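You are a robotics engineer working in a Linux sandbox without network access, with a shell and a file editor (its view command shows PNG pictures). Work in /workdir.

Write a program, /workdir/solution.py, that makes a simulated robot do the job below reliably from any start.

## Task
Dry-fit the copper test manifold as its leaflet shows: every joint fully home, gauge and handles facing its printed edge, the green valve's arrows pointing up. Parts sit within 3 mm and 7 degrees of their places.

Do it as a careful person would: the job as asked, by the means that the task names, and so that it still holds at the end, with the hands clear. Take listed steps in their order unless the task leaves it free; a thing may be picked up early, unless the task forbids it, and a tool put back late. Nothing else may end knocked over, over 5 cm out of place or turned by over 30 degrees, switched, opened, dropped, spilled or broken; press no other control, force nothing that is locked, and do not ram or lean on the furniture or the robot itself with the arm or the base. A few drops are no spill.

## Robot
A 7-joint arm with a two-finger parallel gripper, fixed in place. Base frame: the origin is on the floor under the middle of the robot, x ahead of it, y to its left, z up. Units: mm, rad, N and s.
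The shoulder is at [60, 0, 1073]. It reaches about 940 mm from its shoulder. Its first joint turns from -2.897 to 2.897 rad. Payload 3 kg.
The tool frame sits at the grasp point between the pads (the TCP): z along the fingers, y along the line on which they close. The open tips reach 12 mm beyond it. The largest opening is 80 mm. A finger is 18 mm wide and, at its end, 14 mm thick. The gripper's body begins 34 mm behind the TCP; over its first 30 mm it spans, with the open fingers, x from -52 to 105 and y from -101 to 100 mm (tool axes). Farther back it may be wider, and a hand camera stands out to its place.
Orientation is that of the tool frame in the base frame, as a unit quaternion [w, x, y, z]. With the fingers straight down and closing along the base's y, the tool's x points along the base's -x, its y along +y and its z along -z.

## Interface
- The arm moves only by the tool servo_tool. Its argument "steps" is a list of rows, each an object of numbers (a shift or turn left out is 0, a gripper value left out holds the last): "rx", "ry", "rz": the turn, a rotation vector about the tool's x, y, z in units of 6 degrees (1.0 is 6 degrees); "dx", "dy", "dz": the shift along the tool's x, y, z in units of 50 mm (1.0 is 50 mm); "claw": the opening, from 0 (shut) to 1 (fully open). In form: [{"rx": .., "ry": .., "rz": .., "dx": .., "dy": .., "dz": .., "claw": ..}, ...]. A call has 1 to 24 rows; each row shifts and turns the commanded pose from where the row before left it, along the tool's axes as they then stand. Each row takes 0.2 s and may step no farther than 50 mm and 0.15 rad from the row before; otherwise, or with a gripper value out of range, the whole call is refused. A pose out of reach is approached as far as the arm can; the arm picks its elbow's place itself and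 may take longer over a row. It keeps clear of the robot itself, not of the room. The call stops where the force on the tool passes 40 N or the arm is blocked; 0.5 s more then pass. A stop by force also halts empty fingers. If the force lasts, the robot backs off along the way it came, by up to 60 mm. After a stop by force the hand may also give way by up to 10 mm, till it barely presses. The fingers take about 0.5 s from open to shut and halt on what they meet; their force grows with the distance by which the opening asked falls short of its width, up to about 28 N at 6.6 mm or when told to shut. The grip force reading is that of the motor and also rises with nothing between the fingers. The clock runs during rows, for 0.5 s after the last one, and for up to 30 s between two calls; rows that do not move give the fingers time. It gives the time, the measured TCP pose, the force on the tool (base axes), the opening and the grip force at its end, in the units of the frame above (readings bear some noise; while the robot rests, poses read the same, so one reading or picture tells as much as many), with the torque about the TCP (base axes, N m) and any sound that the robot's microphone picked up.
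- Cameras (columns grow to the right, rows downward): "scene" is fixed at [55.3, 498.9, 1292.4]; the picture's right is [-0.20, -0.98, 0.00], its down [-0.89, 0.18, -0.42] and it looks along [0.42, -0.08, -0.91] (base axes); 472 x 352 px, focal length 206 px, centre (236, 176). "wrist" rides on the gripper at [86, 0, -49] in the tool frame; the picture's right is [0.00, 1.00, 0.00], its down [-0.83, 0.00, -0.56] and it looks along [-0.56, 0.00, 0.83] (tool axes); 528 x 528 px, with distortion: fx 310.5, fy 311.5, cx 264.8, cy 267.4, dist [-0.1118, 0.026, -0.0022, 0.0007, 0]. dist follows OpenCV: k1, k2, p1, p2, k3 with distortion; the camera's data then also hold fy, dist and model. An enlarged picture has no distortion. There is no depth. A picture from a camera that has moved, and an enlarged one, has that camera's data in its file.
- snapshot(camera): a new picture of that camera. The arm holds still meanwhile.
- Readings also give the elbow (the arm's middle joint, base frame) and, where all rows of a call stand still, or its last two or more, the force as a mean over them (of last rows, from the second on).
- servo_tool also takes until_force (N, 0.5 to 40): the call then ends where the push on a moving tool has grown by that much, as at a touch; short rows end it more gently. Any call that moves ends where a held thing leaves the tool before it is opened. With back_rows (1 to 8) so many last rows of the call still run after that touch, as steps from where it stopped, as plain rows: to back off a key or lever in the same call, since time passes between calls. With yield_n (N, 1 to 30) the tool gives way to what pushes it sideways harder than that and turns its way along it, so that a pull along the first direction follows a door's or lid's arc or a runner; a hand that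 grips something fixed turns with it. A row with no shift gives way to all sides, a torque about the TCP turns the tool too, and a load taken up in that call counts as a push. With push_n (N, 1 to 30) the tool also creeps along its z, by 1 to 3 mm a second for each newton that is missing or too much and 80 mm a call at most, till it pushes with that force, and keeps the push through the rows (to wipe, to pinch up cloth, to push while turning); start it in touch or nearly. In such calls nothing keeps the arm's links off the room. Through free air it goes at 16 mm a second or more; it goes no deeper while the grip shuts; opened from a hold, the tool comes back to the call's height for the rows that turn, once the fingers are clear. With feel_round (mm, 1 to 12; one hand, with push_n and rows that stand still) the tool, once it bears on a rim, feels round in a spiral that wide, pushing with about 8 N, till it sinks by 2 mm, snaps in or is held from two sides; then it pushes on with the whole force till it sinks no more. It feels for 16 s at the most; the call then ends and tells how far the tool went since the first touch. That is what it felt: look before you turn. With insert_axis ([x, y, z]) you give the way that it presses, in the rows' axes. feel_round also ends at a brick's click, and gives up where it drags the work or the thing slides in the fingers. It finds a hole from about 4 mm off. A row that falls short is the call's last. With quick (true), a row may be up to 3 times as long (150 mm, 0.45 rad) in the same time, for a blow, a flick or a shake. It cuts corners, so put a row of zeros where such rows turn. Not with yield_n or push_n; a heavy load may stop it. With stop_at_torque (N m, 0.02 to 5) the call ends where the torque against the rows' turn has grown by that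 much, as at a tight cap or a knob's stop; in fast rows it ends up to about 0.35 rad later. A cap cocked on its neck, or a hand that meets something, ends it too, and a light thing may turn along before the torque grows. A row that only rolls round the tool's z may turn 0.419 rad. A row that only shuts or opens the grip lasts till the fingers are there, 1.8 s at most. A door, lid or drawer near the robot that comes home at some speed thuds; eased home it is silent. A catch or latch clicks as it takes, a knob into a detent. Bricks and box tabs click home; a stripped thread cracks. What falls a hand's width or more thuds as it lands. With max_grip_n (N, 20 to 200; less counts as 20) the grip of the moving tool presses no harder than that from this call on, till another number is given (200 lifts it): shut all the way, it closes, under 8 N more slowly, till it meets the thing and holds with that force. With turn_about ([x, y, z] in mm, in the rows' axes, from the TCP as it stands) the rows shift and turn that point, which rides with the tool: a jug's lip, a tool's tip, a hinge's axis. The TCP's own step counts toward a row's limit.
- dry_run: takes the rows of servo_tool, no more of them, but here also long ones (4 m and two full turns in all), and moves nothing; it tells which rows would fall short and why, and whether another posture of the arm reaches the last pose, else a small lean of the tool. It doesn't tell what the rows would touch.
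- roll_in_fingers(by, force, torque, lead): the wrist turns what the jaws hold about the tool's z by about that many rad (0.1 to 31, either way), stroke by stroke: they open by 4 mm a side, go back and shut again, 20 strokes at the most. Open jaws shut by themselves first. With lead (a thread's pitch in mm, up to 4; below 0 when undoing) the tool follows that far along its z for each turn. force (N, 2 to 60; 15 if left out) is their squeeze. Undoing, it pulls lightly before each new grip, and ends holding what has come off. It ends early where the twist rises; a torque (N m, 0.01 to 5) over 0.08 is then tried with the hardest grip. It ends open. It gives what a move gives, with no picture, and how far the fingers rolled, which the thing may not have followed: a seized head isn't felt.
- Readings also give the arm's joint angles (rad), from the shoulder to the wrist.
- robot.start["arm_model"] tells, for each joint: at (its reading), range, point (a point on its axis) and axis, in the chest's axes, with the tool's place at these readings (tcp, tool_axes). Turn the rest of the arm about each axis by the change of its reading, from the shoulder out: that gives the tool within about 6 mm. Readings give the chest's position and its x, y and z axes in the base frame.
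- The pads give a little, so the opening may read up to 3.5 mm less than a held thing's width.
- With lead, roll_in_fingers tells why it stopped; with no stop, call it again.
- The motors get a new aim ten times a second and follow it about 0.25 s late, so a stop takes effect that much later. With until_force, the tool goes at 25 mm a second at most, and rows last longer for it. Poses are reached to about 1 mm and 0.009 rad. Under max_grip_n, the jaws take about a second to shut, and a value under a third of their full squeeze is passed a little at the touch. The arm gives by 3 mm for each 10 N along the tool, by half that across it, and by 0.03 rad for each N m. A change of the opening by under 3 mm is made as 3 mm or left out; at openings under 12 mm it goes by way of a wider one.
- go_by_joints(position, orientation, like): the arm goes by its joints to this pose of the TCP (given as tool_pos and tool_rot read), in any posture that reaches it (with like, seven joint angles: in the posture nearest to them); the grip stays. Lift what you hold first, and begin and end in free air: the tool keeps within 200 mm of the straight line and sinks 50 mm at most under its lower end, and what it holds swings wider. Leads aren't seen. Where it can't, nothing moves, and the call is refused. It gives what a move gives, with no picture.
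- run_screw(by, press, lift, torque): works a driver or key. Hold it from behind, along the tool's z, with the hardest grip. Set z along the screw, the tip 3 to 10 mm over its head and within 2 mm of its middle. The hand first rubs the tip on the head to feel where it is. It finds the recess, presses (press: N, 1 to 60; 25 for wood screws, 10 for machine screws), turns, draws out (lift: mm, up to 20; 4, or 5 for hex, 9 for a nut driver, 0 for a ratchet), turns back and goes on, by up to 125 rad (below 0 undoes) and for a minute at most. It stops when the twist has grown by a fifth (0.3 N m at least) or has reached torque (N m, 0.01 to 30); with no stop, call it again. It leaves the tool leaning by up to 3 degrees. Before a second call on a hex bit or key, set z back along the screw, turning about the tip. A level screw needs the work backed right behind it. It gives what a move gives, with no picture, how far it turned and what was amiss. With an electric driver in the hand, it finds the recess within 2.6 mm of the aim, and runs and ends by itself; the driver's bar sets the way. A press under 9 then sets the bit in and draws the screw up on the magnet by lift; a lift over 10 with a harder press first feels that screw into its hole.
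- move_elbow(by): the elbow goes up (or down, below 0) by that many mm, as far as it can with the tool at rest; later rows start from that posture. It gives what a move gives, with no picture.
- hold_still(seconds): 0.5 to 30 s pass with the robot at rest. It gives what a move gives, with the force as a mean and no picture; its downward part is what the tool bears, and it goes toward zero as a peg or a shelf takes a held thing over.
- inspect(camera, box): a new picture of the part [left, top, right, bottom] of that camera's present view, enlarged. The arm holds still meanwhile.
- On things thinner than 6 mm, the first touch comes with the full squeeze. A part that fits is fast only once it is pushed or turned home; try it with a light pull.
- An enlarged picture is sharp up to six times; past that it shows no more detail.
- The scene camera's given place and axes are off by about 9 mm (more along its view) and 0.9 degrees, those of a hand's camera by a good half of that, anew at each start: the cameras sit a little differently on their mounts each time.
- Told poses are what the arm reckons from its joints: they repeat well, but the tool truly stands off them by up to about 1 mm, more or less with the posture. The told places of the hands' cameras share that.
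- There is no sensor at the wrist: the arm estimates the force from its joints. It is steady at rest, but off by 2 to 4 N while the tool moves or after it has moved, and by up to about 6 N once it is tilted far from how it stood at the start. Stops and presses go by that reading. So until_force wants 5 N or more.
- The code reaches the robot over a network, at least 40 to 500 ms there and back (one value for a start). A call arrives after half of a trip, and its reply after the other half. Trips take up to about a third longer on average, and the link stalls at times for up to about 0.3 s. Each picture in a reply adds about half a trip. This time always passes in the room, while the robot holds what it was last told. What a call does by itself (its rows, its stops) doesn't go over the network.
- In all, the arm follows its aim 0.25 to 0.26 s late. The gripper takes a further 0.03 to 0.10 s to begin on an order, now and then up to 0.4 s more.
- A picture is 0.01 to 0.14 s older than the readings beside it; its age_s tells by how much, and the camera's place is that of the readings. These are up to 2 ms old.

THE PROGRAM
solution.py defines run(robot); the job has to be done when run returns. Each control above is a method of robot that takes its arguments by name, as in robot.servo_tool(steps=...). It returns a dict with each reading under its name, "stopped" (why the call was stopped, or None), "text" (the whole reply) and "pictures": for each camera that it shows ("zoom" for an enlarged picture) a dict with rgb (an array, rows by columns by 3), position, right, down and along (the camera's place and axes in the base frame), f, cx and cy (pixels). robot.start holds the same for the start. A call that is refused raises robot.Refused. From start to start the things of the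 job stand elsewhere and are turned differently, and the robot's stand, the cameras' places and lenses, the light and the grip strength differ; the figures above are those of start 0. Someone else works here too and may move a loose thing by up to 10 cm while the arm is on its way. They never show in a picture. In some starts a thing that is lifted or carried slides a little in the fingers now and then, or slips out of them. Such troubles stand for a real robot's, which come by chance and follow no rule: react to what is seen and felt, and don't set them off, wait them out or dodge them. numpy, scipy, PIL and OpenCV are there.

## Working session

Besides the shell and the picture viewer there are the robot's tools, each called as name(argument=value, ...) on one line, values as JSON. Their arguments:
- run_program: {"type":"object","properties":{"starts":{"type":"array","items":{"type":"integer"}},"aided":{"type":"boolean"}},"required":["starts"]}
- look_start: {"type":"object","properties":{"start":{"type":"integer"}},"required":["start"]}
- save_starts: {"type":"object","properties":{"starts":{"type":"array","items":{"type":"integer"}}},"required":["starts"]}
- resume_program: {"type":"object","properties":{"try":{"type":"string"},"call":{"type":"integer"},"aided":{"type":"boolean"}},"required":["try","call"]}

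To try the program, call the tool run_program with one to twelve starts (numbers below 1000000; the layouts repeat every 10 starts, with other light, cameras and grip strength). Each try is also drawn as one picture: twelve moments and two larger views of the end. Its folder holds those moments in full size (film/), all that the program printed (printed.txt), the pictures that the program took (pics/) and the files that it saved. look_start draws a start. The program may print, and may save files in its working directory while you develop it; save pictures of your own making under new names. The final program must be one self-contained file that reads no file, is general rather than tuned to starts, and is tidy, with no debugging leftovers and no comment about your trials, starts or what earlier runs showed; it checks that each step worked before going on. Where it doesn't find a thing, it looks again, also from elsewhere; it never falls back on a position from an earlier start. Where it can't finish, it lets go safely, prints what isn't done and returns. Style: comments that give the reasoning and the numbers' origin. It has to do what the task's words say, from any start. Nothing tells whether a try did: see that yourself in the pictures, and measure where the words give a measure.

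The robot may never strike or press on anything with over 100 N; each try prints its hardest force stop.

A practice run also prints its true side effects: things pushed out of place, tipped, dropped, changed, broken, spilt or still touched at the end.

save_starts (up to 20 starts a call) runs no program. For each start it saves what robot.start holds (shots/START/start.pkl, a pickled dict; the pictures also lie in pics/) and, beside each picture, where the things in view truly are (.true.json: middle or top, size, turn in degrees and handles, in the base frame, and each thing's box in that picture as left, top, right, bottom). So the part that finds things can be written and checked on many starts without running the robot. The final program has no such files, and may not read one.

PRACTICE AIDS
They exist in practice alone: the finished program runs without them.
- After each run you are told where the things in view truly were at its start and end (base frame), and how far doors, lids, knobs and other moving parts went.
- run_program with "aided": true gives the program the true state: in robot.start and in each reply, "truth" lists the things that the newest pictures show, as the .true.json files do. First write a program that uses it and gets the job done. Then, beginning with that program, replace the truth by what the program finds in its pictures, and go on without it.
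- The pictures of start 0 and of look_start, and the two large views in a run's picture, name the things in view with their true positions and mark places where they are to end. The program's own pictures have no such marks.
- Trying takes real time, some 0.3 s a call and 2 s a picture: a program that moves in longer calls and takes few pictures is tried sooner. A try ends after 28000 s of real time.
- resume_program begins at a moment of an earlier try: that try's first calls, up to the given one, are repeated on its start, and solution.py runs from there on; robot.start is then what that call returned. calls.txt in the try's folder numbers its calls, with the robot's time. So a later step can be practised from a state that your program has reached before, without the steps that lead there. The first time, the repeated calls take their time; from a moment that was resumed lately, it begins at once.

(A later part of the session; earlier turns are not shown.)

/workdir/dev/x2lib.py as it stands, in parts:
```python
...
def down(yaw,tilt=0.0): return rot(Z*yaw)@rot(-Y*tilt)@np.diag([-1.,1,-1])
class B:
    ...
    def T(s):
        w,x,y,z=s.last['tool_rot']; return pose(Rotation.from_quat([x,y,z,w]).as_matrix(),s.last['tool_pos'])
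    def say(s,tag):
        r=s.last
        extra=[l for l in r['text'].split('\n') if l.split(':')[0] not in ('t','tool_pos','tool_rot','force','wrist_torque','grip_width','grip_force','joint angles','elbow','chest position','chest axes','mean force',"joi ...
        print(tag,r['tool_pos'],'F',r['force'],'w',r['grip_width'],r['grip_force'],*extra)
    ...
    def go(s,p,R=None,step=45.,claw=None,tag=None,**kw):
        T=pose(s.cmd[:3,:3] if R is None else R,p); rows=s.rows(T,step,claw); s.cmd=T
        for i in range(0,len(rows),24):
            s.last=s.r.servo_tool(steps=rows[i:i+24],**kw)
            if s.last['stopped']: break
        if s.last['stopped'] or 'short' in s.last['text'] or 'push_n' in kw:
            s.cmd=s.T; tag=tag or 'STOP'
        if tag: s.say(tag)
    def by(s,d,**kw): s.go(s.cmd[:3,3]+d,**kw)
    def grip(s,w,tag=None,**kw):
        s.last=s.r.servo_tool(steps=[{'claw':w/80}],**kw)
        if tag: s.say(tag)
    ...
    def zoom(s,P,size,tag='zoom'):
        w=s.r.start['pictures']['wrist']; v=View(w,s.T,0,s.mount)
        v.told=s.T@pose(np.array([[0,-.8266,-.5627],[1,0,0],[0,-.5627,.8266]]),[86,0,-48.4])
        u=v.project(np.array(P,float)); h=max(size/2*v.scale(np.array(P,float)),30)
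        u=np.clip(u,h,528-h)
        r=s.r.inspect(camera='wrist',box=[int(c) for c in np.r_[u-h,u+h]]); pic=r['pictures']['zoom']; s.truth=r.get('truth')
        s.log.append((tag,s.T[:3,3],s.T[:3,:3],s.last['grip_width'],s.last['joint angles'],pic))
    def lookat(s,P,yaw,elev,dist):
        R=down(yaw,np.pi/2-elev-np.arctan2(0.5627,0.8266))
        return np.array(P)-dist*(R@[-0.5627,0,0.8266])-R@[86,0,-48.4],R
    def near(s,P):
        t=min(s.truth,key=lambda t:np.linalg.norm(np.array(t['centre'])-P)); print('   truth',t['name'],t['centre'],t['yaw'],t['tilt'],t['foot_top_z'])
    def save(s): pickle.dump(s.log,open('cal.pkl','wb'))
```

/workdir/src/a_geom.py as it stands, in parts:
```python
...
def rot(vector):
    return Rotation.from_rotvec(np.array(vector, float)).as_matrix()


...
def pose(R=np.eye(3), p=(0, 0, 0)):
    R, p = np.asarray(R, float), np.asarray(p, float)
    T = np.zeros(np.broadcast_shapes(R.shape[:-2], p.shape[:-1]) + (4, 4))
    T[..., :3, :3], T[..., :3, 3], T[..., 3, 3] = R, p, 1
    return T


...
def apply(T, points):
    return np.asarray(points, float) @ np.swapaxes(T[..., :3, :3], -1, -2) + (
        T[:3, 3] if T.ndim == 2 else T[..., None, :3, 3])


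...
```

```bash
cd /workdir; cat src/c_view.py; cat dev/dlib.py; cat dev/x2lib.py
```

```text
# ----------------------------------------------------------------------------- pictures

class Mount:
    """How the hand camera truly sits, relative to its told pose; all views share it."""

    def __init__(self):
        self.error = np.eye(4)


class View:
    """One picture of the hand camera, with the pose and opening of the gripper that took it."""

    def __init__(self, picture, tool, opening, mount):
        self.rgb, self.tool, self.opening, self.mount = picture['rgb'], tool, opening, mount
        axes = np.column_stack([picture[k] for k in ('right', 'down', 'along')])
        self.told = pose(Rotation.from_matrix(axes).as_matrix(), picture['position'])
        self.f = np.array([picture['f'], picture.get('fy', picture['f'])])
        self.middle = np.array([picture['cx'], picture['cy']]) - 0.5    # as pixel indices
        self.dist = picture.get('dist')
        self.size = np.array(self.rgb.shape[1::-1])
        self.maps = {}
        self.held = None        # (shape, pose in the base frame) of what the fingers hold

    @property
    def camera(self):
        return self.told @ self.mount.error

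    @property
    def eye(self):
        return self.camera[:3, 3]

    def pixels(self, points):
        """Pixels of points in the camera's frame; far outside for those behind the lens."""
        depth = points[..., 2]
        x, y = (points[..., i] / np.maximum(depth, 1e-3) for i in (0, 1))
        r2 = x * x + y * y
        if self.dist is not None:
            k1, k2, p1, p2, k3 = self.dist
            gain = 1 + r2 * (k1 + r2 * (k2 + r2 * k3))
            x, y = (x * gain + 2 * p1 * x * y + p2 * (r2 + 2 * x * x),
                    y * gain + 2 * p2 * x * y + p1 * (r2 + 2 * y * y))
        uv = np.stack([x, y], -1) * self.f + self.middle
        return np.where(((depth < 20) | (r2 > 3))[..., None], -1e4, uv)

    def project(self, points):
        return self.pixels(apply(inverse(self.camera), points))

    def rays(self, uv):
        """Directions in the base frame through these pixels."""
        xy = (np.asarray(uv, float).reshape(-1, 2) - self.middle) / self.f
        if self.dist is not None:
            xy = cv2.undistortPointsIter(xy[:, None], np.eye(3), np.array(self.dist), None, None,
                                         (cv2.TERM_CRITERIA_COUNT, 15, 0))[:, 0]
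        return unit(np.column_stack([xy, np.ones(len(xy))])) @ self.camera[:3, :3].T

    def inside(self, uv, margin=1):
        return ((uv >= margin) & (uv <= self.size - 1 - margin)).all(-1)

    def scale(self, point):
        """Pixels per mm at a point."""
        return self.f[0] / max(apply(inverse(self.camera), point)[2], 20)

    def tones(self):
        """Brightness and two colour differences. Colour counts more, since glints on the metal
        make strong edges of brightness where the shape has none."""
        if 'tones' not in self.maps:
            mix = np.array([[0.2, 0.2, 0.2], [1, -1, 0], [0, 1, -1]], np.float32)
            self.maps['tones'] = cv2.GaussianBlur(self.rgb.astype(np.float32) @ mix.T, (0, 0), 0.7)
        return self.maps['tones']

    def grain(self, blur):
        """Direction of the edges as (cos, sin) of twice the normal's angle; its length tends to
        1 at any edge well above the noise, so that faint and strong edges count alike."""
        key = 'grain', round(blur * 2) / 2
        if key not in self.maps:
            gx, gy = (cv2.Sobel(self.tones(), cv2.CV_32F, *d, scale=0.125) for d in ((1, 0), (0, 1)))
            xx, xy, yy = (gx * gx).sum(2), (gx * gy).sum(2), (gy * gy).sum(2)
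            floor = 2.0 + 4 * np.median(xx + yy)
            field = np.dstack([xx - yy, 2 * xy]) / (xx + yy + floor)[..., None]
            self.maps[key] = cv2.GaussianBlur(field, (0, 0), max(key[1], 0.5))
        return self.maps[key]


def sample(image, uv):
    """Bilinear values at any array of pixels; zero outside the picture."""
    flat = np.asarray(uv, np.float32).reshape(-1, 2)
    rows = max(1, -(-len(flat) // 1024))
    grid = np.resize(flat, (rows, 1024, 2)) if len(flat) else np.zeros((1, 1, 2), np.float32)
    out = cv2.remap(image, grid, None, cv2.INTER_LINEAR)
    return out.reshape((-1,) + image.shape[2:])[:len(flat)].reshape(uv.shape[:-1] + image.shape[2:])


def normals_in(view, T, points, tangents):
    """Pixels and unit normals in the picture of edge points, T taking them to the camera's frame."""
    uv = view.pixels(apply(T, points))
    along = unit(view.pixels(apply(T, points + 0.2 * tangents)) - uv)
    return uv, np.stack([-along[..., 1], along[..., 0]], -1)


def find_edges(view, uv, normal, spread):
    """For each point, the offset along its normal (pixels) to the likeliest edge, and a weight."""
    steps = np.arange(-int(2.5 * spread) - 3, int(2.5 * spread) + 4)
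    line = uv[:, None] + steps[:, None] * normal[:, None]
    aside = np.stack([normal[:, 1], -normal[:, 0]], -1)[:, None]
    profile = sum(sample(view.tones(), line + k * aside) for k in (-1.5, 0, 1.5)) / 3
    slope = np.linalg.norm(profile[:, 2:] - profile[:, :-2], axis=2) / 2
    left, mid, right = slope[:, :-2], slope[:, 1:-1], slope[:, 2:]
    strength = mid ** 2 / (mid ** 2 + 3.0 ** 2)
    merit = ((mid >= left) & (mid > right)) * strength * mid ** 0.3
    merit = merit * np.exp(-0.5 * (steps[2:-2] / spread) ** 2) * view.inside(line[:, 2:-2], 3)
    i, best = np.arange(len(uv)), merit.argmax(1)
    bend = np.minimum(left[i, best] - 2 * mid[i, best] + right[i, best], -1e-6)
    offset = steps[2:-2][best] + np.clip(0.5 * (left[i, best] - right[i, best]) / bend, -1, 1)
    return offset, strength[i, best] * (merit[i, best] > 0)


def align(sights, start, prior, spreads, rounds=3):
    """Moves the numbers `start` till model edges lie on the pictures' edges.

    A sight is (view, outline, place): place(x) takes the model to the camera's frame and
    outline(x) gives its visible edge points and tangents. `prior` is how far each number may
    be off, and `spreads` the distances (mm) within which edges are sought, from wide to narrow.
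    Returns the numbers, their standard errors and the share of the outline that lies on an edge."""
    x, prior = np.array(start, float), np.array(prior, float)
    error, support = prior, 0.0
    for spread in spreads:
        outlines = [outline(x) for _, outline, _ in sights]
        for _ in range(rounds):
            normal_matrix, push = np.diag(1 / prior ** 2), (start - x) / prior ** 2
            met = total = 0
            for (view, _, place), (points, tangents) in zip(sights, outlines):
                if len(points) < 5:
                    continue
                T = place(x)
                uv, normal = normals_in(view, T, points, tangents)
                scale = view.f[0] / max(apply(T, points)[:, 2].mean(), 20)
                width = max(spread * scale, 0.8)
                offset, weight = find_edges(view, uv, normal, width)
                met += np.sum(weight * (np.abs(offset) < max(0.4 * scale, 1.0)))
                total += len(points)
                # Neighbouring points err together, so each counts as good to 0.6 mm only.
                weight = weight / (1 + (offset / (0.7 * width)) ** 2) ** 2 / max(0.6 * scale, 1.5) ** 2
                J = np.column_stack([
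                    np.sum((view.pixels(apply(place(x + step), points)) - uv) * normal, 1) / step.sum()
                    for step in np.diag(prior * 1e-3)])
                J[np.abs(J).max(1) > 1e4] = 0
                normal_matrix += J.T @ (J * weight[:, None])
                push += J.T @ (weight * offset)
            covariance = np.linalg.inv(normal_matrix)
            x += covariance @ push
            error, support = np.sqrt(np.diag(covariance)), met / max(total, 1)
    return x, error, support
import pickle,json,glob,sys,time
for _f in sorted(glob.glob('/workdir/src/*.py')): exec(compile(open(_f).read(),_f,'exec'))
np.set_printoptions(suppress=True,precision=2,linewidth=170)
def draw(view,pts,im=None,s=2,col=(0,255,0),cam=False):
    if im is None: im=cv2.resize(view.rgb[:,:,::-1],None,fx=s,fy=s,interpolation=cv2.INTER_CUBIC)
    uv=view.pixels(pts) if cam else view.project(pts)
    for u in uv[view.inside(uv)]:
        cv2.circle(im,tuple(int(round(c)) for c in ((u+0.5)*s-0.5)*4),3,col,-1,cv2.LINE_AA,2)
    return im
def grid(ims,cols,name,flip=False):
    h=max(i.shape[0] for i in ims); w=max(i.shape[1] for i in ims)
    ims=[np.pad(i[::-1,::-1] if flip else i,((0,h-i.shape[0]),(0,w-i.shape[1]),(0,0))) for i in ims]
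    while len(ims)%cols: ims.append(ims[0]*0)
    cv2.imwrite(name,np.vstack([np.hstack(ims[i:i+cols]) for i in range(0,len(ims),cols)]))
def loadcal(f):
    m=Mount(); vs=[]
    for tag,p,R,w,q,pic in pickle.load(open(f,'rb')):
        v=View(pic,pose(R,p),w,m); v.tag=tag; v.q=q; vs.append(v)
    return m,vs
def freefit(views,build,x0,prior,spreads,pitch=1.5,occl=None,rounds=3,verbose=False):
    """build(x,view)->(shape,T camera-from-model); dimensions may depend on x"""
    x=np.array(x0,float); x0=x.copy(); prior=np.array(prior,float)
    for spread in spreads:
      for _ in range(rounds):
        H=np.diag(1/prior**2); g=(x0-x)/prior**2; res=[]
        for v in views:
            def pts(x):
                sh,T=build(x,v); eye=inverse(T)[:3,3]
                f=[s.edges(eye,pitch) for s in sh.solids]
                return sh,T,eye,np.vstack([a for a,b in f]),np.vstack([b for a,b in f])
            sh,T,eye,P,Tn=pts(x)
            aside=0.05*unit(np.cross(P-eye,Tn))
            seen=~(sh.hides(eye,P+aside)&sh.hides(eye,P-aside))
            seen&=v.inside(v.pixels(apply(T,P)),4)
            if occl: seen&=~occl(v,apply(T,P))
            if seen.sum()<5: continue
            uv,n=normals_in(v,T,P[seen],Tn[seen])
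            scale=v.f[0]/apply(T,P[seen])[:,2].mean(); width=max(spread*scale,0.8)
            off,w=find_edges(v,uv,n,width)
            res.append(np.median(np.abs(off[w>0.5]))/scale if (w>0.5).any() else np.nan)
            w=w/(1+(off/(0.7*width))**2)**2/max(0.6*scale,1.5)**2
            J=np.zeros((len(uv),len(x)))
            for i in range(len(x)):
                if prior[i]<1e-5: continue
                for sg in (1,-1):
                    d=np.zeros(len(x)); d[i]=sg*prior[i]*1e-4
                    _,T2,_,P2,_=pts(x+d)
                    if len(P2)==len(P):
                        J[:,i]=((v.pixels(apply(T2,P2[seen]))-uv)*n).sum(1)/d[i]; break
            J[np.abs(J).max(1)>1e4]=0
            H+=J.T@(J*w[:,None]); g+=J.T@(w*off)
        C=np.linalg.inv(H); x+=C@g
      if verbose: print(spread,x,np.array(res))
    return x,np.sqrt(np.diag(C)),np.array(res)
def six(x): return pose(rot(x[3:6]),x[:3])
import pickle,time
def down(yaw,tilt=0.0): return rot(Z*yaw)@rot(-Y*tilt)@np.diag([-1.,1,-1])
class B:
    def __init__(s,robot):
        s.r=robot; s.last=robot.start; s.cmd=s.T; s.mount=Mount(); s.log=[]
    @property
    def T(s):
        w,x,y,z=s.last['tool_rot']; return pose(Rotation.from_quat([x,y,z,w]).as_matrix(),s.last['tool_pos'])
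    def say(s,tag):
        r=s.last
        extra=[l for l in r['text'].split('\n') if l.split(':')[0] not in ('t','tool_pos','tool_rot','force','wrist_torque','grip_width','grip_force','joint angles','elbow','chest position','chest axes','mean force',"joints allow a turn about the tool's z of")]
        print(tag,r['tool_pos'],'F',r['force'],'w',r['grip_width'],r['grip_force'],*extra)
    def rows(s,T,step=45.,claw=None):
        d=inverse(s.cmd)@T; rv=rotvec(d[:3,:3])
        n=int(max(1,np.ceil(np.linalg.norm(d[:3,3])/step),np.ceil(np.linalg.norm(rv)/0.14)))
        out=[]
        for i in range(n):
            v=rot(rv*i/n).T@d[:3,3]/n/50; r=rv/n/np.radians(6)
            row=dict(zip(('dx','dy','dz','rx','ry','rz'),map(float,np.r_[v,r])))
            if claw is not None: row['claw']=claw/80
            out.append(row)
        return out
    def go(s,p,R=None,step=45.,claw=None,tag=None,**kw):
        T=pose(s.cmd[:3,:3] if R is None else R,p); rows=s.rows(T,step,claw); s.cmd=T
        for i in range(0,len(rows),24):
            s.last=s.r.servo_tool(steps=rows[i:i+24],**kw)
            if s.last['stopped']: break
        if s.last['stopped'] or 'short' in s.last['text'] or 'push_n' in kw:
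            s.cmd=s.T; tag=tag or 'STOP'
        if tag: s.say(tag)
    def by(s,d,**kw): s.go(s.cmd[:3,3]+d,**kw)
    def grip(s,w,tag=None,**kw):
        s.last=s.r.servo_tool(steps=[{'claw':w/80}],**kw)
        if tag: s.say(tag)
    def wide(s,tag='wide'):
        r=s.r.snapshot(camera='wrist'); pic=r['pictures']['wrist']; s.truth=r.get('truth')
        s.log.append((tag,s.T[:3,3],s.T[:3,:3],s.last['grip_width'],s.last['joint angles'],pic)); return View(pic,s.T,s.last['grip_width'],s.mount)
    def zoom(s,P,size,tag='zoom'):
        w=s.r.start['pictures']['wrist']; v=View(w,s.T,0,s.mount)
        v.told=s.T@pose(np.array([[0,-.8266,-.5627],[1,0,0],[0,-.5627,.8266]]),[86,0,-48.4])
        u=v.project(np.array(P,float)); h=max(size/2*v.scale(np.array(P,float)),30)
        u=np.clip(u,h,528-h)
        r=s.r.inspect(camera='wrist',box=[int(c) for c in np.r_[u-h,u+h]]); pic=r['pictures']['zoom']; s.truth=r.get('truth')
        s.log.append((tag,s.T[:3,3],s.T[:3,:3],s.last['grip_width'],s.last['joint angles'],pic))
    def lookat(s,P,yaw,elev,dist):
        R=down(yaw,np.pi/2-elev-np.arctan2(0.5627,0.8266))
        return np.array(P)-dist*(R@[-0.5627,0,0.8266])-R@[86,0,-48.4],R
    def near(s,P):
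        t=min(s.truth,key=lambda t:np.linalg.norm(np.array(t['centre'])-P)); print('   truth',t['name'],t['centre'],t['yaw'],t['tilt'],t['foot_top_z'])
    def save(s): pickle.dump(s.log,open('cal.pkl','wb'))
```

```bash
cd /workdir; ls runs/004_start2/pics | head -80; cat dev/mont.py; cat dev/ls_truth.py; python dev/ls_truth.py 2 | head -30; cat dev/x1.py
```

```text
000_scene.json
000_scene.png
000_wrist.json
000_wrist.png
002_wrist.json
002_wrist.png
003_zoom.json
003_zoom.png
004_zoom.json
004_zoom.png
005_zoom.json
005_zoom.png
007_zoom.json
007_zoom.png
008_zoom.json
008_zoom.png
009_zoom.json
009_zoom.png
014_wrist.json
014_wrist.png
015_zoom.json
015_zoom.png
020_wrist.json
020_wrist.png
021_zoom.json
021_zoom.png
027_wrist.json
027_wrist.png
028_zoom.json
028_zoom.png
033_wrist.json
033_wrist.png
034_zoom.json
034_zoom.png
039_wrist.json
039_wrist.png
040_zoom.json
040_zoom.png
045_wrist.json
045_wrist.png
046_zoom.json
046_zoom.png
051_wrist.json
051_wrist.png
052_zoom.json
052_zoom.png
057_wrist.json
057_wrist.png
059_zoom.json
059_zoom.png
064_wrist.json
064_wrist.png
065_zoom.json
065_zoom.png
070_wrist.json
070_wrist.png
import cv2,numpy as np,sys,glob
# usage: mont.py out cols scale flip files...
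out,cols,sc,flip=sys.argv[1],int(sys.argv[2]),float(sys.argv[3]),int(sys.argv[4])
ims=[]
for f in sys.argv[5:]:
    im=cv2.imread(f)
    if flip: im=im[::-1,::-1].copy()
    c=np.zeros((528,528,3),np.uint8); h,w=im.shape[:2]
    if max(h,w)!=528: k=528/max(h,w); im=cv2.resize(im,(int(w*k),int(h*k)),interpolation=cv2.INTER_CUBIC); h,w=im.shape[:2]
    c[:h,:w]=im
    c=cv2.resize(c,None,fx=sc,fy=sc,interpolation=cv2.INTER_CUBIC if sc>1 else cv2.INTER_AREA)
    cv2.putText(c,f.split('/')[-1][:-4],(4,14),0,0.5,(0,255,255),1)
    ims.append(c)
while len(ims)%cols: ims.append(ims[0]*0)
cv2.imwrite(out,np.vstack([np.hstack(ims[i:i+cols]) for i in range(0,len(ims),cols)]))
import json,pickle,sys,numpy as np
for s in map(int,sys.argv[1:]):
    d=pickle.load(open(f'shots/{s}/start.pkl','rb'))
    sc=d['pictures']['scene']
    print('START',s,d['tool_pos'],d['tool_rot'],'scene',sc['position'],sc['along'],sc['f'],sc['rgb'].shape, sc.get('dist'))
    th={}
    for c in ('scene','wrist'):
        for t in json.load(open(f'shots/{s}/pics/000_{c}.true.json'))['things']:
            th[(t['name'],tuple(t['centre']))]=t
    for k in sorted(th):
        t=th[k]; print('   ',t['name'].ljust(22),t['centre'],t['size'],t['yaw'],t['tilt'],t['foot_top_z'],{a:b for a,b in t.items() if a not in('name','centre','size','yaw','tilt','foot_top_z','box')})
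START 2 [436.6, 281.4, 1098.8] [0.0, 0.0, 1.0, 0.0] scene [  56.8  494.4 1454.8] [ 0.5378 -0.4428 -0.7174] 193.2 (352, 472, 3) None
    air silencer           [539.0, -257.0, 773.0] [25.0, 22.0, 51.0] 93.0 0 [748.0, 799.0] {}
    blue ball cock         [632.0, -172.0, 760.0] [28.0, 46.0, 60.0] 94.0 0 [730.0, 790.0] {}
    blue ball cock         [692.0, -332.0, 760.0] [28.0, 46.0, 60.0] 57.0 0 [730.0, 790.0] {}
    check valve            [381.0, -203.0, 759.0] [26.0, 26.0, 58.0] -118.0 0 [730.0, 788.0] {}
    hose tail              [588.0, 20.0, 774.0] [23.0, 20.0, 50.0] -98.0 0 [749.0, 799.0] {}
    long copper riser      [607.0, 435.0, 821.0] [16.0, 16.0, 147.0] -90.0 0 [748.0, 895.0] {}
    manifold gauge         [420.0, -317.0, 788.0] [50.0, 22.0, 80.0] -22.0 0 [748.0, 828.0] {}
    medium copper riser    [606.0, 325.0, 785.0] [16.0, 16.0, 75.0] -90.0 0 [748.0, 823.0] {}
    medium copper riser    [606.0, 380.0, 785.0] [16.0, 16.0, 75.0] -90.0 0 [748.0, 823.0] {}
    return bend            [455.0, 132.0, 763.0] [95.0, 20.0, 66.0] -106.0 0 [730.0, 796.0] {}
    short copper riser     [392.0, 9.0, 755.0] [16.0, 16.0, 50.0] -14.0 0 [730.0, 780.0] {}
    short copper riser     [520.0, 403.0, 773.0] [16.0, 16.0, 50.0] 77.0 0 [748.0, 798.0] {}
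    short copper riser     [573.0, 473.0, 755.0] [16.0, 16.0, 50.0] -72.0 0 [730.0, 780.0] {}
    short copper riser     [640.0, 263.0, 755.0] [16.0, 16.0, 50.0] -31.0 0 [730.0, 780.0] {}
    short copper riser     [686.0, 300.0, 755.0] [16.0, 16.0, 50.0] -128.0 0 [730.0, 780.0] {}
    wheel valve            [383.0, -408.0, 757.0] [51.0, 73.0, 56.0] -88.0 3 [727.0, 787.0] {}
def run(robot):
    a=B(robot)
    M=pose(rot(Z*np.radians(-89.8)),[559.8,20.8,730])
    S=lambda i,z: apply(M,[(i-3)*75,0,z])
    def pick(P,yaw,w=34):
        a.go([*a.cmd[:2,3],980]);a.go([P[0],P[1],980],down(yaw),claw=w); a.go([P[0],P[1],P[2]+30]); a.go(P,step=15); a.grip(0,'grip'); a.by([0,0,60],tag='lift'); a.go([P[0],P[1],980])
    def over(P,yaw):
        a.go([P[0],P[1],980],down(yaw)); a.go(P); a.zoom(a.T[:3,3]-[0,0,25],90)
    pick([392,9,770],0)
    over(S(1,61+40+8),0)
    a.by([0,0,-6],tag='d')
    for i in range(14): a.by([0,0,-2],tag=f'd{i} {a.cmd[2,3]-2:.1f}')
    a.zoom(a.T[:3,3]-[0,0,25],90)
    a.by([0,0,4],tag='up')
    a.grip(34); a.by([0,0,40]); a.zoom(S(1,70),90); a.near(S(1,70))
    # medium riser, 2.5 mm off, feel_round
    pick([606,325,812],0)
    over(S(2,61+64+5)+[2,1.5,0],0)
    a.by([0,0,-10],step=2,until_force=6,tag='touch')
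    a.last=robot.servo_tool(steps=[{},{}],push_n=15,feel_round=5); a.say('feel'); a.cmd=a.T
    a.zoom(a.T[:3,3]-[0,0,45],110)
    a.grip(34); a.by([0,0,40]); a.zoom(S(2,90),110); a.near(S(2,90))
    # ball cock: handle is the part's -y
    yaw=np.radians(94); h=rot(Z*yaw)@-Y
    P=np.array([632,-172,780])-h*9
    pick(P,heading(h))
    over(S(1,61+32+50+8),np.pi)
    a.by([0,0,-6],tag='d')
    for i in range(14): a.by([0,0,-2],tag=f'd{i} {a.cmd[2,3]-2:.1f}')
    a.by([0,0,4],tag='up')
    a.grip(34); a.by([0,0,40]); a.zoom(S(1,100),110); a.near(S(1,110))
    a.save()
```

View /workdir/start0/pics/000_scene.png

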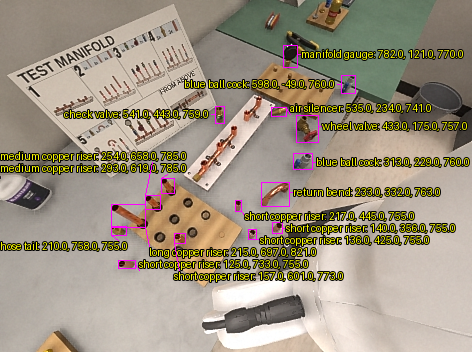

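```bash
cd /workdir; ls runs/004_start2/pics/*zoom.png | tr '\n' ' '; python dev/mont.py view/m.png 4 0.75 1 $(ls runs/004_start2/pics/*zoom.png | tail -n +8)
```

```text
runs/004_start2/pics/003_zoom.png runs/004_start2/pics/004_zoom.png runs/004_start2/pics/005_zoom.png runs/004_start2/pics/007_zoom.png runs/004_start2/pics/008_zoom.png runs/004_start2/pics/009_zoom.png runs/004_start2/pics/015_zoom.png runs/004_start2/pics/021_zoom.png runs/004_start2/pics/028_zoom.png runs/004_start2/pics/034_zoom.png runs/004_start2/pics/040_zoom.png runs/004_start2/pics/046_zoom.png runs/004_start2/pics/052_zoom.png runs/004_start2/pics/059_zoom.png runs/004_start2/pics/065_zoom.png 
```

View /workdir/view/m.png

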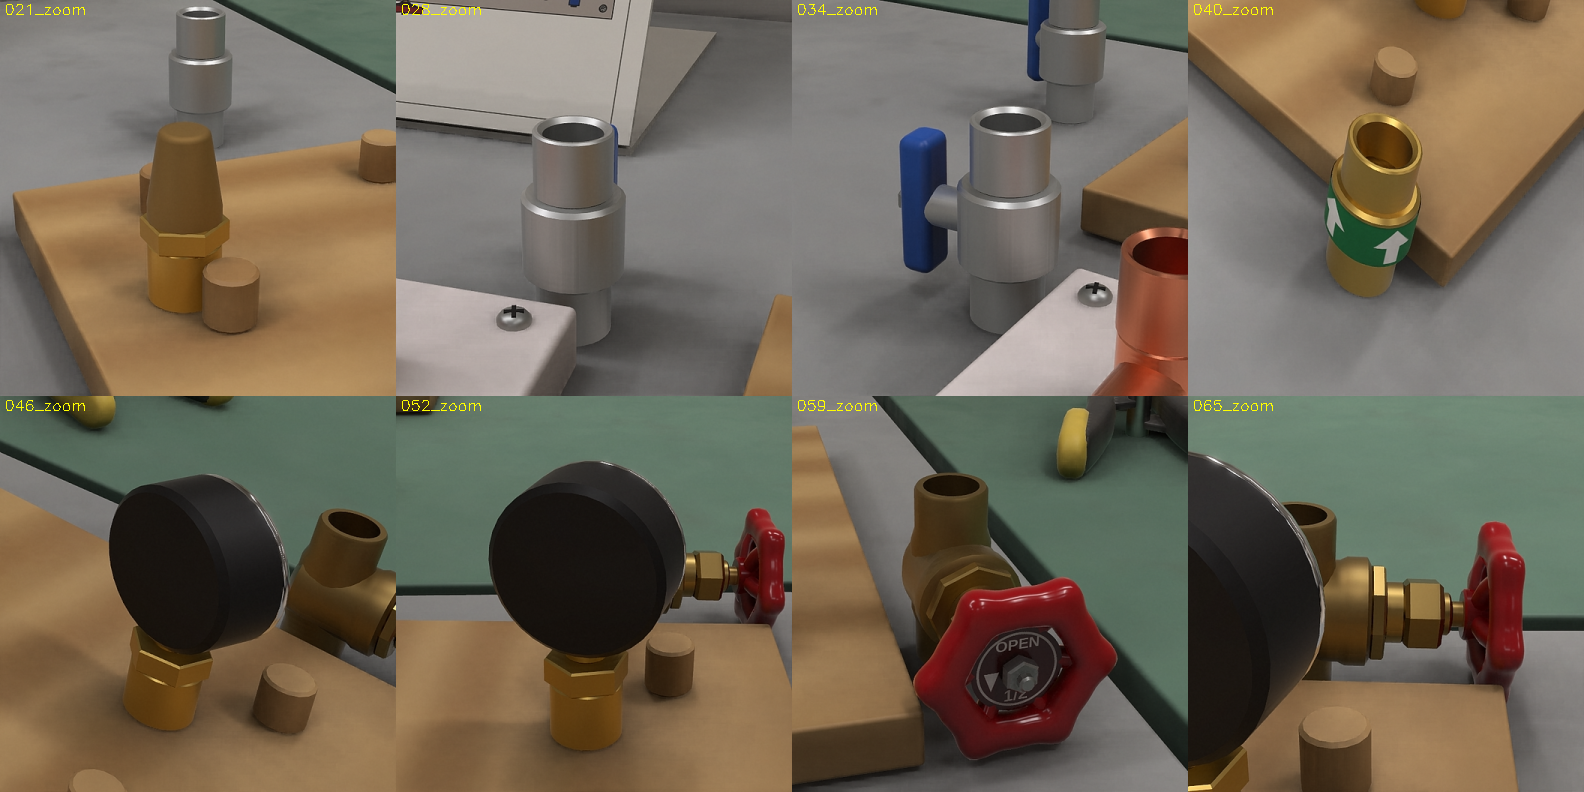

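```bash
cd /workdir; cat > dev/x1.py <<'EOF'
def run(robot):
    a=B(robot)
    M=pose(rot(Z*np.radians(-89.8)),[559.8,20.8,730])
    S=lambda i,z: apply(M,[(i-3)*75,0,z])
    H=1030; D=np.radians
    def look(P,yaws,elev,dist,size,tag):
        for y in yaws:
            p,R=a.lookat(P,D(y),D(elev),dist); a.go([*a.cmd[:2,3],H]); a.go([*p[:2],H],R); a.go(p); a.zoom(P,size,tag)
        a.go([*a.cmd[:2,3],H])
    def job(name,P,yaw,depth,length,T,yaw2,w=34):
        # P top of part, T top of part when home
        P=np.array(P,float)-Z*depth; T=np.array(T,float)-Z*depth
        a.go([*a.cmd[:2,3],H]);a.go([P[0],P[1],H],down(D(yaw)),claw=w); a.go(P+Z*(depth+25)); a.go(P,step=15); a.zoom(P-Z*10,110,name+' pre'); a.grip(0,name+' grip'); a.go([P[0],P[1],H+(40 if length>100 else 0)]); a.zoom(a.T[:3,3]-Z*10,110,name+' held')
        a.go([T[0],T[1],a.cmd[2,3]],down(D(yaw2))); a.go(T+Z*24); a.zoom(a.T[:3,3]-Z*(length-depth)*0.7,max(110,length),name+' over')
        a.go(T-Z*4,step=4,until_force=7,tag='  in')
        print('   short by',round(a.T[2,3]-T[2],1))
        if a.T[2,3]-T[2]>4:
            a.last=robot.servo_tool(steps=[{},{}],push_n=12,feel_round=5); a.say('  feel'); a.cmd=a.T
            print('   short by',round(a.T[2,3]-T[2],1), a.T[:2,3]-T[:2])
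        a.grip(w); a.by([0,0,depth+25]); a.zoom(T,110,name+' home'); a.near(T+Z*(depth-length/2))
    look([588,20,774],[-30,20],25,190,70,'hose')
    job('s1',[392,9,780],0,10,50,S(1,92),0)
    job('s5',[640,263,780],-60,10,50,S(5,92),0)
    job('long',[607,435,895],0,12,147,S(4,189),0)
    job('m3',[606,380,823],0,10,75,S(3,117),-90)
    job('m2',[606,325,823],0,10,75,S(2,117),0)
    h=rot(Z*D(94))@-Y
    job('cock1',np.array([632,-172,790])-h*9,4-45,3,60,S(1,134),180-45)
    h=rot(Z*D(57))@-Y
    job('cock5',np.array([692,-332,790])-h*9,57-90-45,3,60,S(5,134),180-45)
    job('gauge',[420,-317,828],-22,15,80,[480,-120,810.5],0,w=40) if 0 else None
    h=rot(Z*D(-88))@-Y
    job('wheel',np.array([383,-408,786])-h*19.5,2,3,56,S(2,155),0)
    job('check',[381,-203,788],0,3,58,S(3,157),-90,w=36)
    job('s1b',[686,300,780],0,10,50,S(1,166),0)
    job('s5b',[520,403,798],0,10,50,S(5,166),90)
    job('s3b',[573,473,780],0,10,50,S(3,189),0)
    job('hose',[588,20,799],0,10,50,S(2,187),0) if 0 else None
    a.save()
EOF
cat src/a_geom.py src/c_view.py dev/x2lib.py dev/x1.py > solution.py
```

```text
(no output)
```

```bash
cd /workdir; python - <<'EOF'
s=open('dev/x1.py').read()
i=s.index("    look([588")
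s=s[:i]+'''    def park(name,P,yaw,depth,length,xy,yaw2,w=34):
        P=np.array(P,float)-Z*depth; T=np.array([*xy,730+length-depth])
        a.go([*a.cmd[:2,3],H]);a.go([P[0],P[1],H],down(D(yaw)),claw=w); a.go(P+Z*(depth+25)); a.go(P,step=15); a.zoom(P-Z*10,110,name+' pre'); a.grip(0,name+' grip'); a.go([P[0],P[1],H]); a.zoom(a.T[:3,3]-Z*10,110,name+' held')
        a.go([T[0],T[1],H],down(D(yaw2))); a.go(T+Z*10); a.go(T-Z*4,step=4,until_force=7,tag='  down'); a.grip(w); a.by([0,0,depth+25]); a.near(T+Z*(depth-length/2))
    job('s1',[392,9,780],0,10,50,S(1,92),0)
    park('hose',[588,20,799],0,10,50,[440,-120],0)
    look([440,-120,755],[-60,-20,20],22,170,65,'hose')
    park('gauge',[420,-317,828],-22,15,80,[350,-20],-90,w=40)
    look([350,-20,770],[-60,0],30,190,100,'gauge')
    job('s5',[640,263,780],-60,10,50,S(5,92),0)
    job('long',[607,435,895],0,12,147,S(4,189),0)
    job('m3',[606,380,823],0,10,75,S(3,117),-90)
    job('m2',[606,325,823],0,10,75,S(2,117),0)
    h=rot(Z*D(94))@-Y
    job('cock1',np.array([632,-172,790])-h*9,4-45,3,60,S(1,134),180-45-360*0)
    h=rot(Z*D(57))@-Y
    job('cock5',np.array([692,-332,790])-h*9,57-90-45,3,60,S(5,134),180-45)
    h=rot(Z*D(-88))@-Y
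    job('wheel',np.array([383,-408,786])-h*21,2,3,56,S(2,155),0)
    job('check',[381,-203,788],0,3,58,S(3,157),-90,w=36)
    job('s1b',[686,300,780],0,10,50,S(1,166),0)
    job('s5b',[520,403,798],0,10,50,S(5,166),90)
    job('s3b',[573,473,780],0,10,50,S(3,189),0) if 0 else job('s3b',[573,473,780],0,10,50,S(3,189),-90)
    job('hose',[440,-120,780],0,10,50,S(2,187),0)
    job('gauge',[350,-20,810],-90,15,80,S(1,228),-90,w=40)
    job('bend',[455,132,796],-106,10,66,S(3.5,237),-90)
    job('sil',[539,-257,799],0,10,51,S(5,199),90)
    for i,z,n,sz in ((1,104,'cock',75),(1,188,'gauge',95),(2,127,'wheel',100),(3,128,'check',70),(3.5,205,'bend',115),(5,174,'sil',65)):
        look(S(i,z),[-50,0,50],20,200,sz,'M '+n)
    a.save()
'''
s=s.replace("job('cock1',np.array([632,-172,790])-h*9,4-45,3,60,S(1,134),180-45-360*0)","job('cock1',np.array([632,-172,790])-h*9,4+45,3,60,S(1,134),-180+45)")
s=s.replace("57-90-45,3,60,S(5,134),180-45)","57-90+45,3,60,S(5,134),-180+45)")
open('dev/x1.py','w').write(s)
EOF
cat src/a_geom.py src/c_view.py dev/x2lib.py dev/x1.py > solution.py
```

```text
(no output)
```

run_program(starts=[2], aided=true)

```text
start 2: the program ran to its end; ended at 645 s after 383 calls; force stops 0; side effects: none; picture: runs/008_start2/film.png
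truly, at the start (base frame, mm): short copper riser middle [392.0, 9.0, 755.0], turned -14.0 degrees; blue ball cock middle [632.0, -172.0, 760.0], turned 94.0 degrees; short copper riser middle [686.0, 300.0, 755.0], turned -128.0 degrees; manifold gauge middle [420.0, -317.0, 788.0], turned -22.0 degrees; medium copper riser middle [606.0, 325.0, 785.0], turned -90.0 degrees; wheel valve middle [383.0, -408.0, 757.0], turned -88.0 degrees; hose tail middle [588.0, 20.0, 774.0], turned -98.0 degrees; medium copper riser middle [606.0, 380.0, 785.0], turned -90.0 degrees; check valve middle [381.0, -203.0, 759.0], turned -118.0 degrees; short copper riser middle [573.0, 473.0, 755.0], turned -72.0 degrees; return bend middle [455.0, 132.0, 763.0], turned -106.0 degrees; long copper riser middle [607.0, 435.0, 821.0], turned -90.0 degrees; short copper riser middle [640.0, 263.0, 755.0], turned -31.0 degrees; blue ball cock middle [692.0, -332.0, 760.0], turned 57.0 degrees; short copper riser middle [520.0, 403.0, 773.0], turned 77.0 degrees; air silencer middle [539.0, -257.0, 773.0], turned 93.0 degrees
truly, at the end (base frame, mm): short copper riser middle [560.0, 170.0, 797.0], turned -16.0 degrees; blue ball cock middle [551.0, 171.0, 834.0], turned -92.0 degrees; short copper riser middle [559.0, 171.0, 871.0], turned -131.0 degrees; medium copper riser middle [560.0, 95.0, 809.0], turned -90.0 degrees; wheel valve middle [383.0, -408.0, 757.0], turned -88.0 degrees; medium copper riser middle [570.0, 257.0, 738.0], turned -156.0 degrees; check valve middle [381.0, -203.0, 759.0], turned -118.0 degrees; short copper riser middle [573.0, 473.0, 755.0], turned -72.0 degrees; return bend middle [447.0, 70.0, 739.0], turned -22.0 degrees; long copper riser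 middle [560.0, -55.0, 845.0], turned -91.0 degrees; short copper riser middle [560.0, -130.0, 797.0], turned 29.0 degrees; blue ball cock middle [692.0, -332.0, 760.0], turned 57.0 degrees; short copper riser middle [489.0, 242.0, 738.0], turned 125.0 degrees; air silencer middle [539.0, -257.0, 773.0], turned 93.0 degrees; fittings board middle [489.0, -306.0, 747.0], turned -93.0 degrees
 mm and 0.0 rad)
gauge grip [412.5, 29.4, 1007.7] F [-0.1, 1.3, 0.8] w 0.0 34.0
STOP [404.3, 24.8, 1011.1] F [0.7, 1.0, -0.7] w 0.0 33.1 out of reach, approached as far as the arm can: row 1 (row 1: joint 2, 7 at its end (1 is at the shoulder); short by 32.0 mm and 0.0 rad)
  in [559.1, 170.7, 938.1] F [-1.3, -0.3, 0.8] w 0.0 33.2
   short by -4.9
   truth short copper riser [559.0, 171.0, 871.0] -131.0 1 [846.0, 896.0]
bend grip [454.0, 131.9, 785.3] F [-1.0, 0.5, 1.3] w 16.0 42.6
STOP [528.6, 27.5, 1029.0] F [-1.9, 1.2, 0.4] w 16.0 43.3 out of reach, approached as far as the arm can: row 4 (row 4: joint 2, 7 at its end (1 is at the shoulder); short by 18.0 mm and 0.035 rad)
STOP [530.2, 26.1, 1026.8] F [-0.4, 0.5, 1.6] w 0.0 33.3 out of reach, approached as far as the arm can: row 1 (row 1: joint 2, 7 at its end (1 is at the shoulder); short by 33.0 mm and 0.0 rad) heard: thud stopped in row 2: the held thing left the tool; the commanded pose is now the measured one
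  in [532.2, 25.0, 1020.8] F [-1.9, 1.2, 0.4] w 0.0 32.8 out of reach, approached as far as the arm can: row 3 (row 3: joint 2, 7 at its end (1 is at the shoulder); short by 6.0 mm and 0.017 rad)
   short by 63.8
  feel [531.4, 25.6, 992.3] F [-1.7, 0.2, -0.5] w 0.0 33.2 out of reach, approached as far as the arm can: row 2 (row 2: joint 2, 7 at its end (1 is at the shoulder); short by 0.0 mm and 0.0 rad)
   short by 35.3 [-28.53089943  42.29977154]
   truth long copper riser [560.0, -55.0, 845.0] -91.0 0 [772.0, 919.0]
STOP [531.3, 23.4, 1029.5] F [-0.4, 0.8, -1.8] w 34.0 0.1 out of reach, approached as far as the arm can: row 1 (row 1: joint 2, 7 at its end (1 is at the shoulder); short by 23.0 mm and 0.14 rad)
STOP [531.1, 20.9, 1027.4] F [-0.9, 1.5, 0.8] w 34.0 0.0 out of reach, approached as far as the arm can: row 1 (row 1: joint 2, 7 at its end (1 is at the shoulder); short by 39.0 mm and 0.0 rad)
STOP [529.2, 12.7, 1017.6] F [0.1, 0.6, 0.2] w 34.0 0.1 out of reach, approached as far as the arm can: row 1 (row 1: joint 2, 7 at its end (1 is at the shoulder); short by 9.0 mm and 0.017 rad)
sil grip [529.2, 12.7, 1017.8] F [-0.1, 0.8, 0.1] w 0.0 33.6
STOP [529.6, 9.1, 1018.7] F [-2.1, 1.1, -0.7] w 0.0 33.6 out of reach, approached as far as the arm can: row 1 (row 1: joint 2, 7 at its end (1 is at the shoulder); short by 35.0 mm and 0.0 rad)
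  in [560.7, -128.3, 914.9] F [-0.6, 2.3, -0.1] w 0.0 33.1
   short by -4.1
   truth long copper riser [560.0, -55.0, 845.0] -91.0 0 [772.0, 919.0]
```

```bash
cd /workdir; cut -c1-200 runs/008_start2/printed.txt | head -50
```

```text
s1 grip [392.1, 9.5, 770.0] F [-1.1, 0.5, 0.0] w 15.3 42.7
  in [559.6, 170.7, 828.6] F [-0.4, -1.3, 0.7] w 15.3 43.0 stopped in row 4: the force on the tool changed by as much as was asked; the commanded pose now lies on the row's line, as far along as the t
   short by 16.6
  feel [559.5, 170.5, 812.3] F [0.0, 1.5, 0.1] w 15.3 42.7 the tool went since the first touch: [-0.1, -0.3, -16.0] stopped in row 2: it sank and bears again, or is held from two sides; the commanded 
   short by 0.3 [ 0.22359771 -0.29908615]
   truth short copper riser [560.0, 170.0, 797.0] -14.0 0 [772.0, 822.0]
hose grip [588.3, 20.3, 788.4] F [-1.8, 0.0, -0.1] w 21.1 42.6
  down [440.4, -120.2, 769.4] F [-1.1, 1.0, 1.0] w 20.9 42.5 stopped in row 4: the force on the tool changed by as much as was asked; the commanded pose now lies on the row's line, as far along as the
   truth check valve [381.0, -203.0, 759.0] -118.0 0 [730.0, 788.0]
STOP [385.9, -100.0, 1025.6] F [-1.3, 0.6, -0.1] w 33.9 0.0 out of reach, approached as far as the arm can: row 1 (row 1: joint 2, 4 at its end (1 is at the shoulder); short by 36.0 mm and 0.0 rad)
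gauge grip [420.0, -317.6, 813.2] F [-1.0, 0.5, -0.1] w 21.7 43.1
STOP [419.5, -317.2, 947.6] F [-0.4, 1.2, -1.4] w 0.0 32.9 stopped in row 4: the held thing left the tool; the commanded pose is now the measured one
  down [350.4, -20.4, 791.2] F [-1.9, 0.3, -0.1] w 0.0 33.5
   truth hose tail [440.0, -121.0, 755.0] -138.0 0 [730.0, 780.0]
STOP [329.8, 14.5, 1030.7] F [-0.7, 0.0, 0.8] w 40.0 0.0 out of reach, approached as far as the arm can: row 4 (row 4: the arm would meet the robot's body; short by 12.0 mm and 0.122 rad)
STOP [329.9, 14.7, 1028.7] F [0.0, -0.5, 0.8] w 40.0 0.0 out of reach, approached as far as the arm can: row 1 (row 1: the arm would meet the robot's body; short by 42.0 mm and 0.0 rad)
STOP [329.8, 14.7, 1029.7] F [-0.6, -0.7, 1.1] w 40.0 0.1 out of reach, approached as far as the arm can: row 1 (row 1: the arm would meet the robot's body; short by 6.0 mm and 0.14 rad)
STOP [328.8, 15.2, 1028.6] F [0.3, -1.3, 1.1] w 40.0 0.1 out of reach, approached as far as the arm can: row 1 (row 1: the arm would meet the robot's body; short by 35.0 mm and 0.0 rad)
s5 grip [639.7, 262.5, 769.2] F [-1.6, 0.6, -0.5] w 15.3 43.4
  in [560.3, -129.3, 828.1] F [-2.2, -0.8, -0.3] w 15.3 42.8 stopped in row 4: the force on the tool changed by as much as was asked; the commanded pose now lies on the row's line, as far along as the
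   short by 16.1
  feel [559.7, -129.8, 811.2] F [-2.4, 0.0, 0.8] w 15.3 42.7 the tool went since the first touch: [-0.7, -0.1, -16.5] stopped in row 2: it sank and bears again, or is held from two sides; the commande
   short by -0.8 [-0.62359771 -0.60091385]
   truth short copper riser [560.0, -130.0, 797.0] 29.0 0 [772.0, 822.0]
long grip [607.9, 434.1, 884.1] F [-0.5, 1.1, -0.5] w 14.8 43.3
  in [560.9, -55.6, 908.8] F [-0.1, -0.3, 0.4] w 14.8 43.2 stopped in row 7: the force on the tool changed by as much as was asked; the commanded pose now lies on the row's line, as far along as the t
   short by 1.8
   truth long copper riser [560.0, -55.0, 845.0] -91.0 0 [772.0, 919.0]
m3 grip [604.1, 380.2, 812.0] F [-0.2, 1.0, 0.8] w 15.3 42.4
STOP [579.6, 190.0, 1029.2] F [-1.1, 0.1, -0.5] w 0.0 33.6 heard: thud stopped in row 7: the held thing left the tool; the commanded pose is now the measured one
  in [560.2, 21.1, 832.5] F [0.1, 0.4, -0.9] w 0.0 33.2
   short by -4.5
   truth long copper riser [560.0, -55.0, 845.0] -91.0 0 [772.0, 919.0]
m2 grip [605.7, 325.2, 812.7] F [0.4, -0.6, -0.4] w 14.8 43.4
  in [560.4, 95.0, 853.0] F [-0.7, 0.4, 0.8] w 14.8 43.1 stopped in row 4: the force on the tool changed by as much as was asked; the commanded pose now lies on the row's line, as far along as the too
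   short by 16.0
  feel [561.8, 94.7, 836.8] F [-2.9, -0.1, -1.2] w 14.8 42.8 the tool went since the first touch: [1.7, -0.6, 0.0] stopped in row 2: it sank and bears again, or is held from two sides; the commanded p
   short by -0.2 [ 2.26179886 -1.09954307]
   truth medium copper riser [560.0, 95.0, 809.0] -90.0 0 [772.0, 847.0]
cock1 grip [623.7, -172.4, 786.6] F [-0.5, -0.3, 0.5] w 20.9 43.2
  in [560.0, 170.4, 861.6] F [-1.6, -0.5, 0.7] w 20.9 42.9 stopped in row 7: the force on the tool changed by as much as was asked; the commanded pose now lies on the row's line, as far along as the t
   short by 0.6
   truth blue ball cock [550.0, 170.0, 834.0] -89.0 1 [803.0, 864.0]
STOP [592.3, 45.1, 1029.3] F [-1.1, -0.5, -0.6] w 33.7 0.1 out of reach, approached as far as the arm can: row 5 (row 5: joint 2, 7 at its end (1 is at the shoulder); short by 6.0 mm and 0.035 rad)
STOP [592.7, 41.1, 1027.0] F [-1.0, -0.1, -0.3] w 33.7 0.1 out of reach, approached as far as the arm can: row 1 (row 1: joint 2, 7 at its end (1 is at the shoulder); short by 40.0 mm and 0.0 rad)
STOP [592.8, 32.4, 1019.8] F [-0.2, 1.4, -0.6] w 33.7 0.1 out of reach, approached as far as the arm can: row 1 (row 1: joint 2, 7 at its end (1 is at the shoulder); short by 9.0 mm and 0.017 rad)
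cock5 grip [592.8, 32.4, 1019.9] F [-0.2, 1.5, -0.7] w 0.0 32.9
STOP [593.8, 28.2, 1019.9] F [-0.3, 2.1, 0.0] w 0.0 33.1 out of reach, approached as far as the arm can: row 1 (row 1: joint 2, 7 at its end (1 is at the shoulder); short by 37.0 mm and 0.0 rad)
  in [560.1, -129.4, 858.4] F [-1.3, 0.1, 0.3] w 0.0 33.5
   short by -2.6
```

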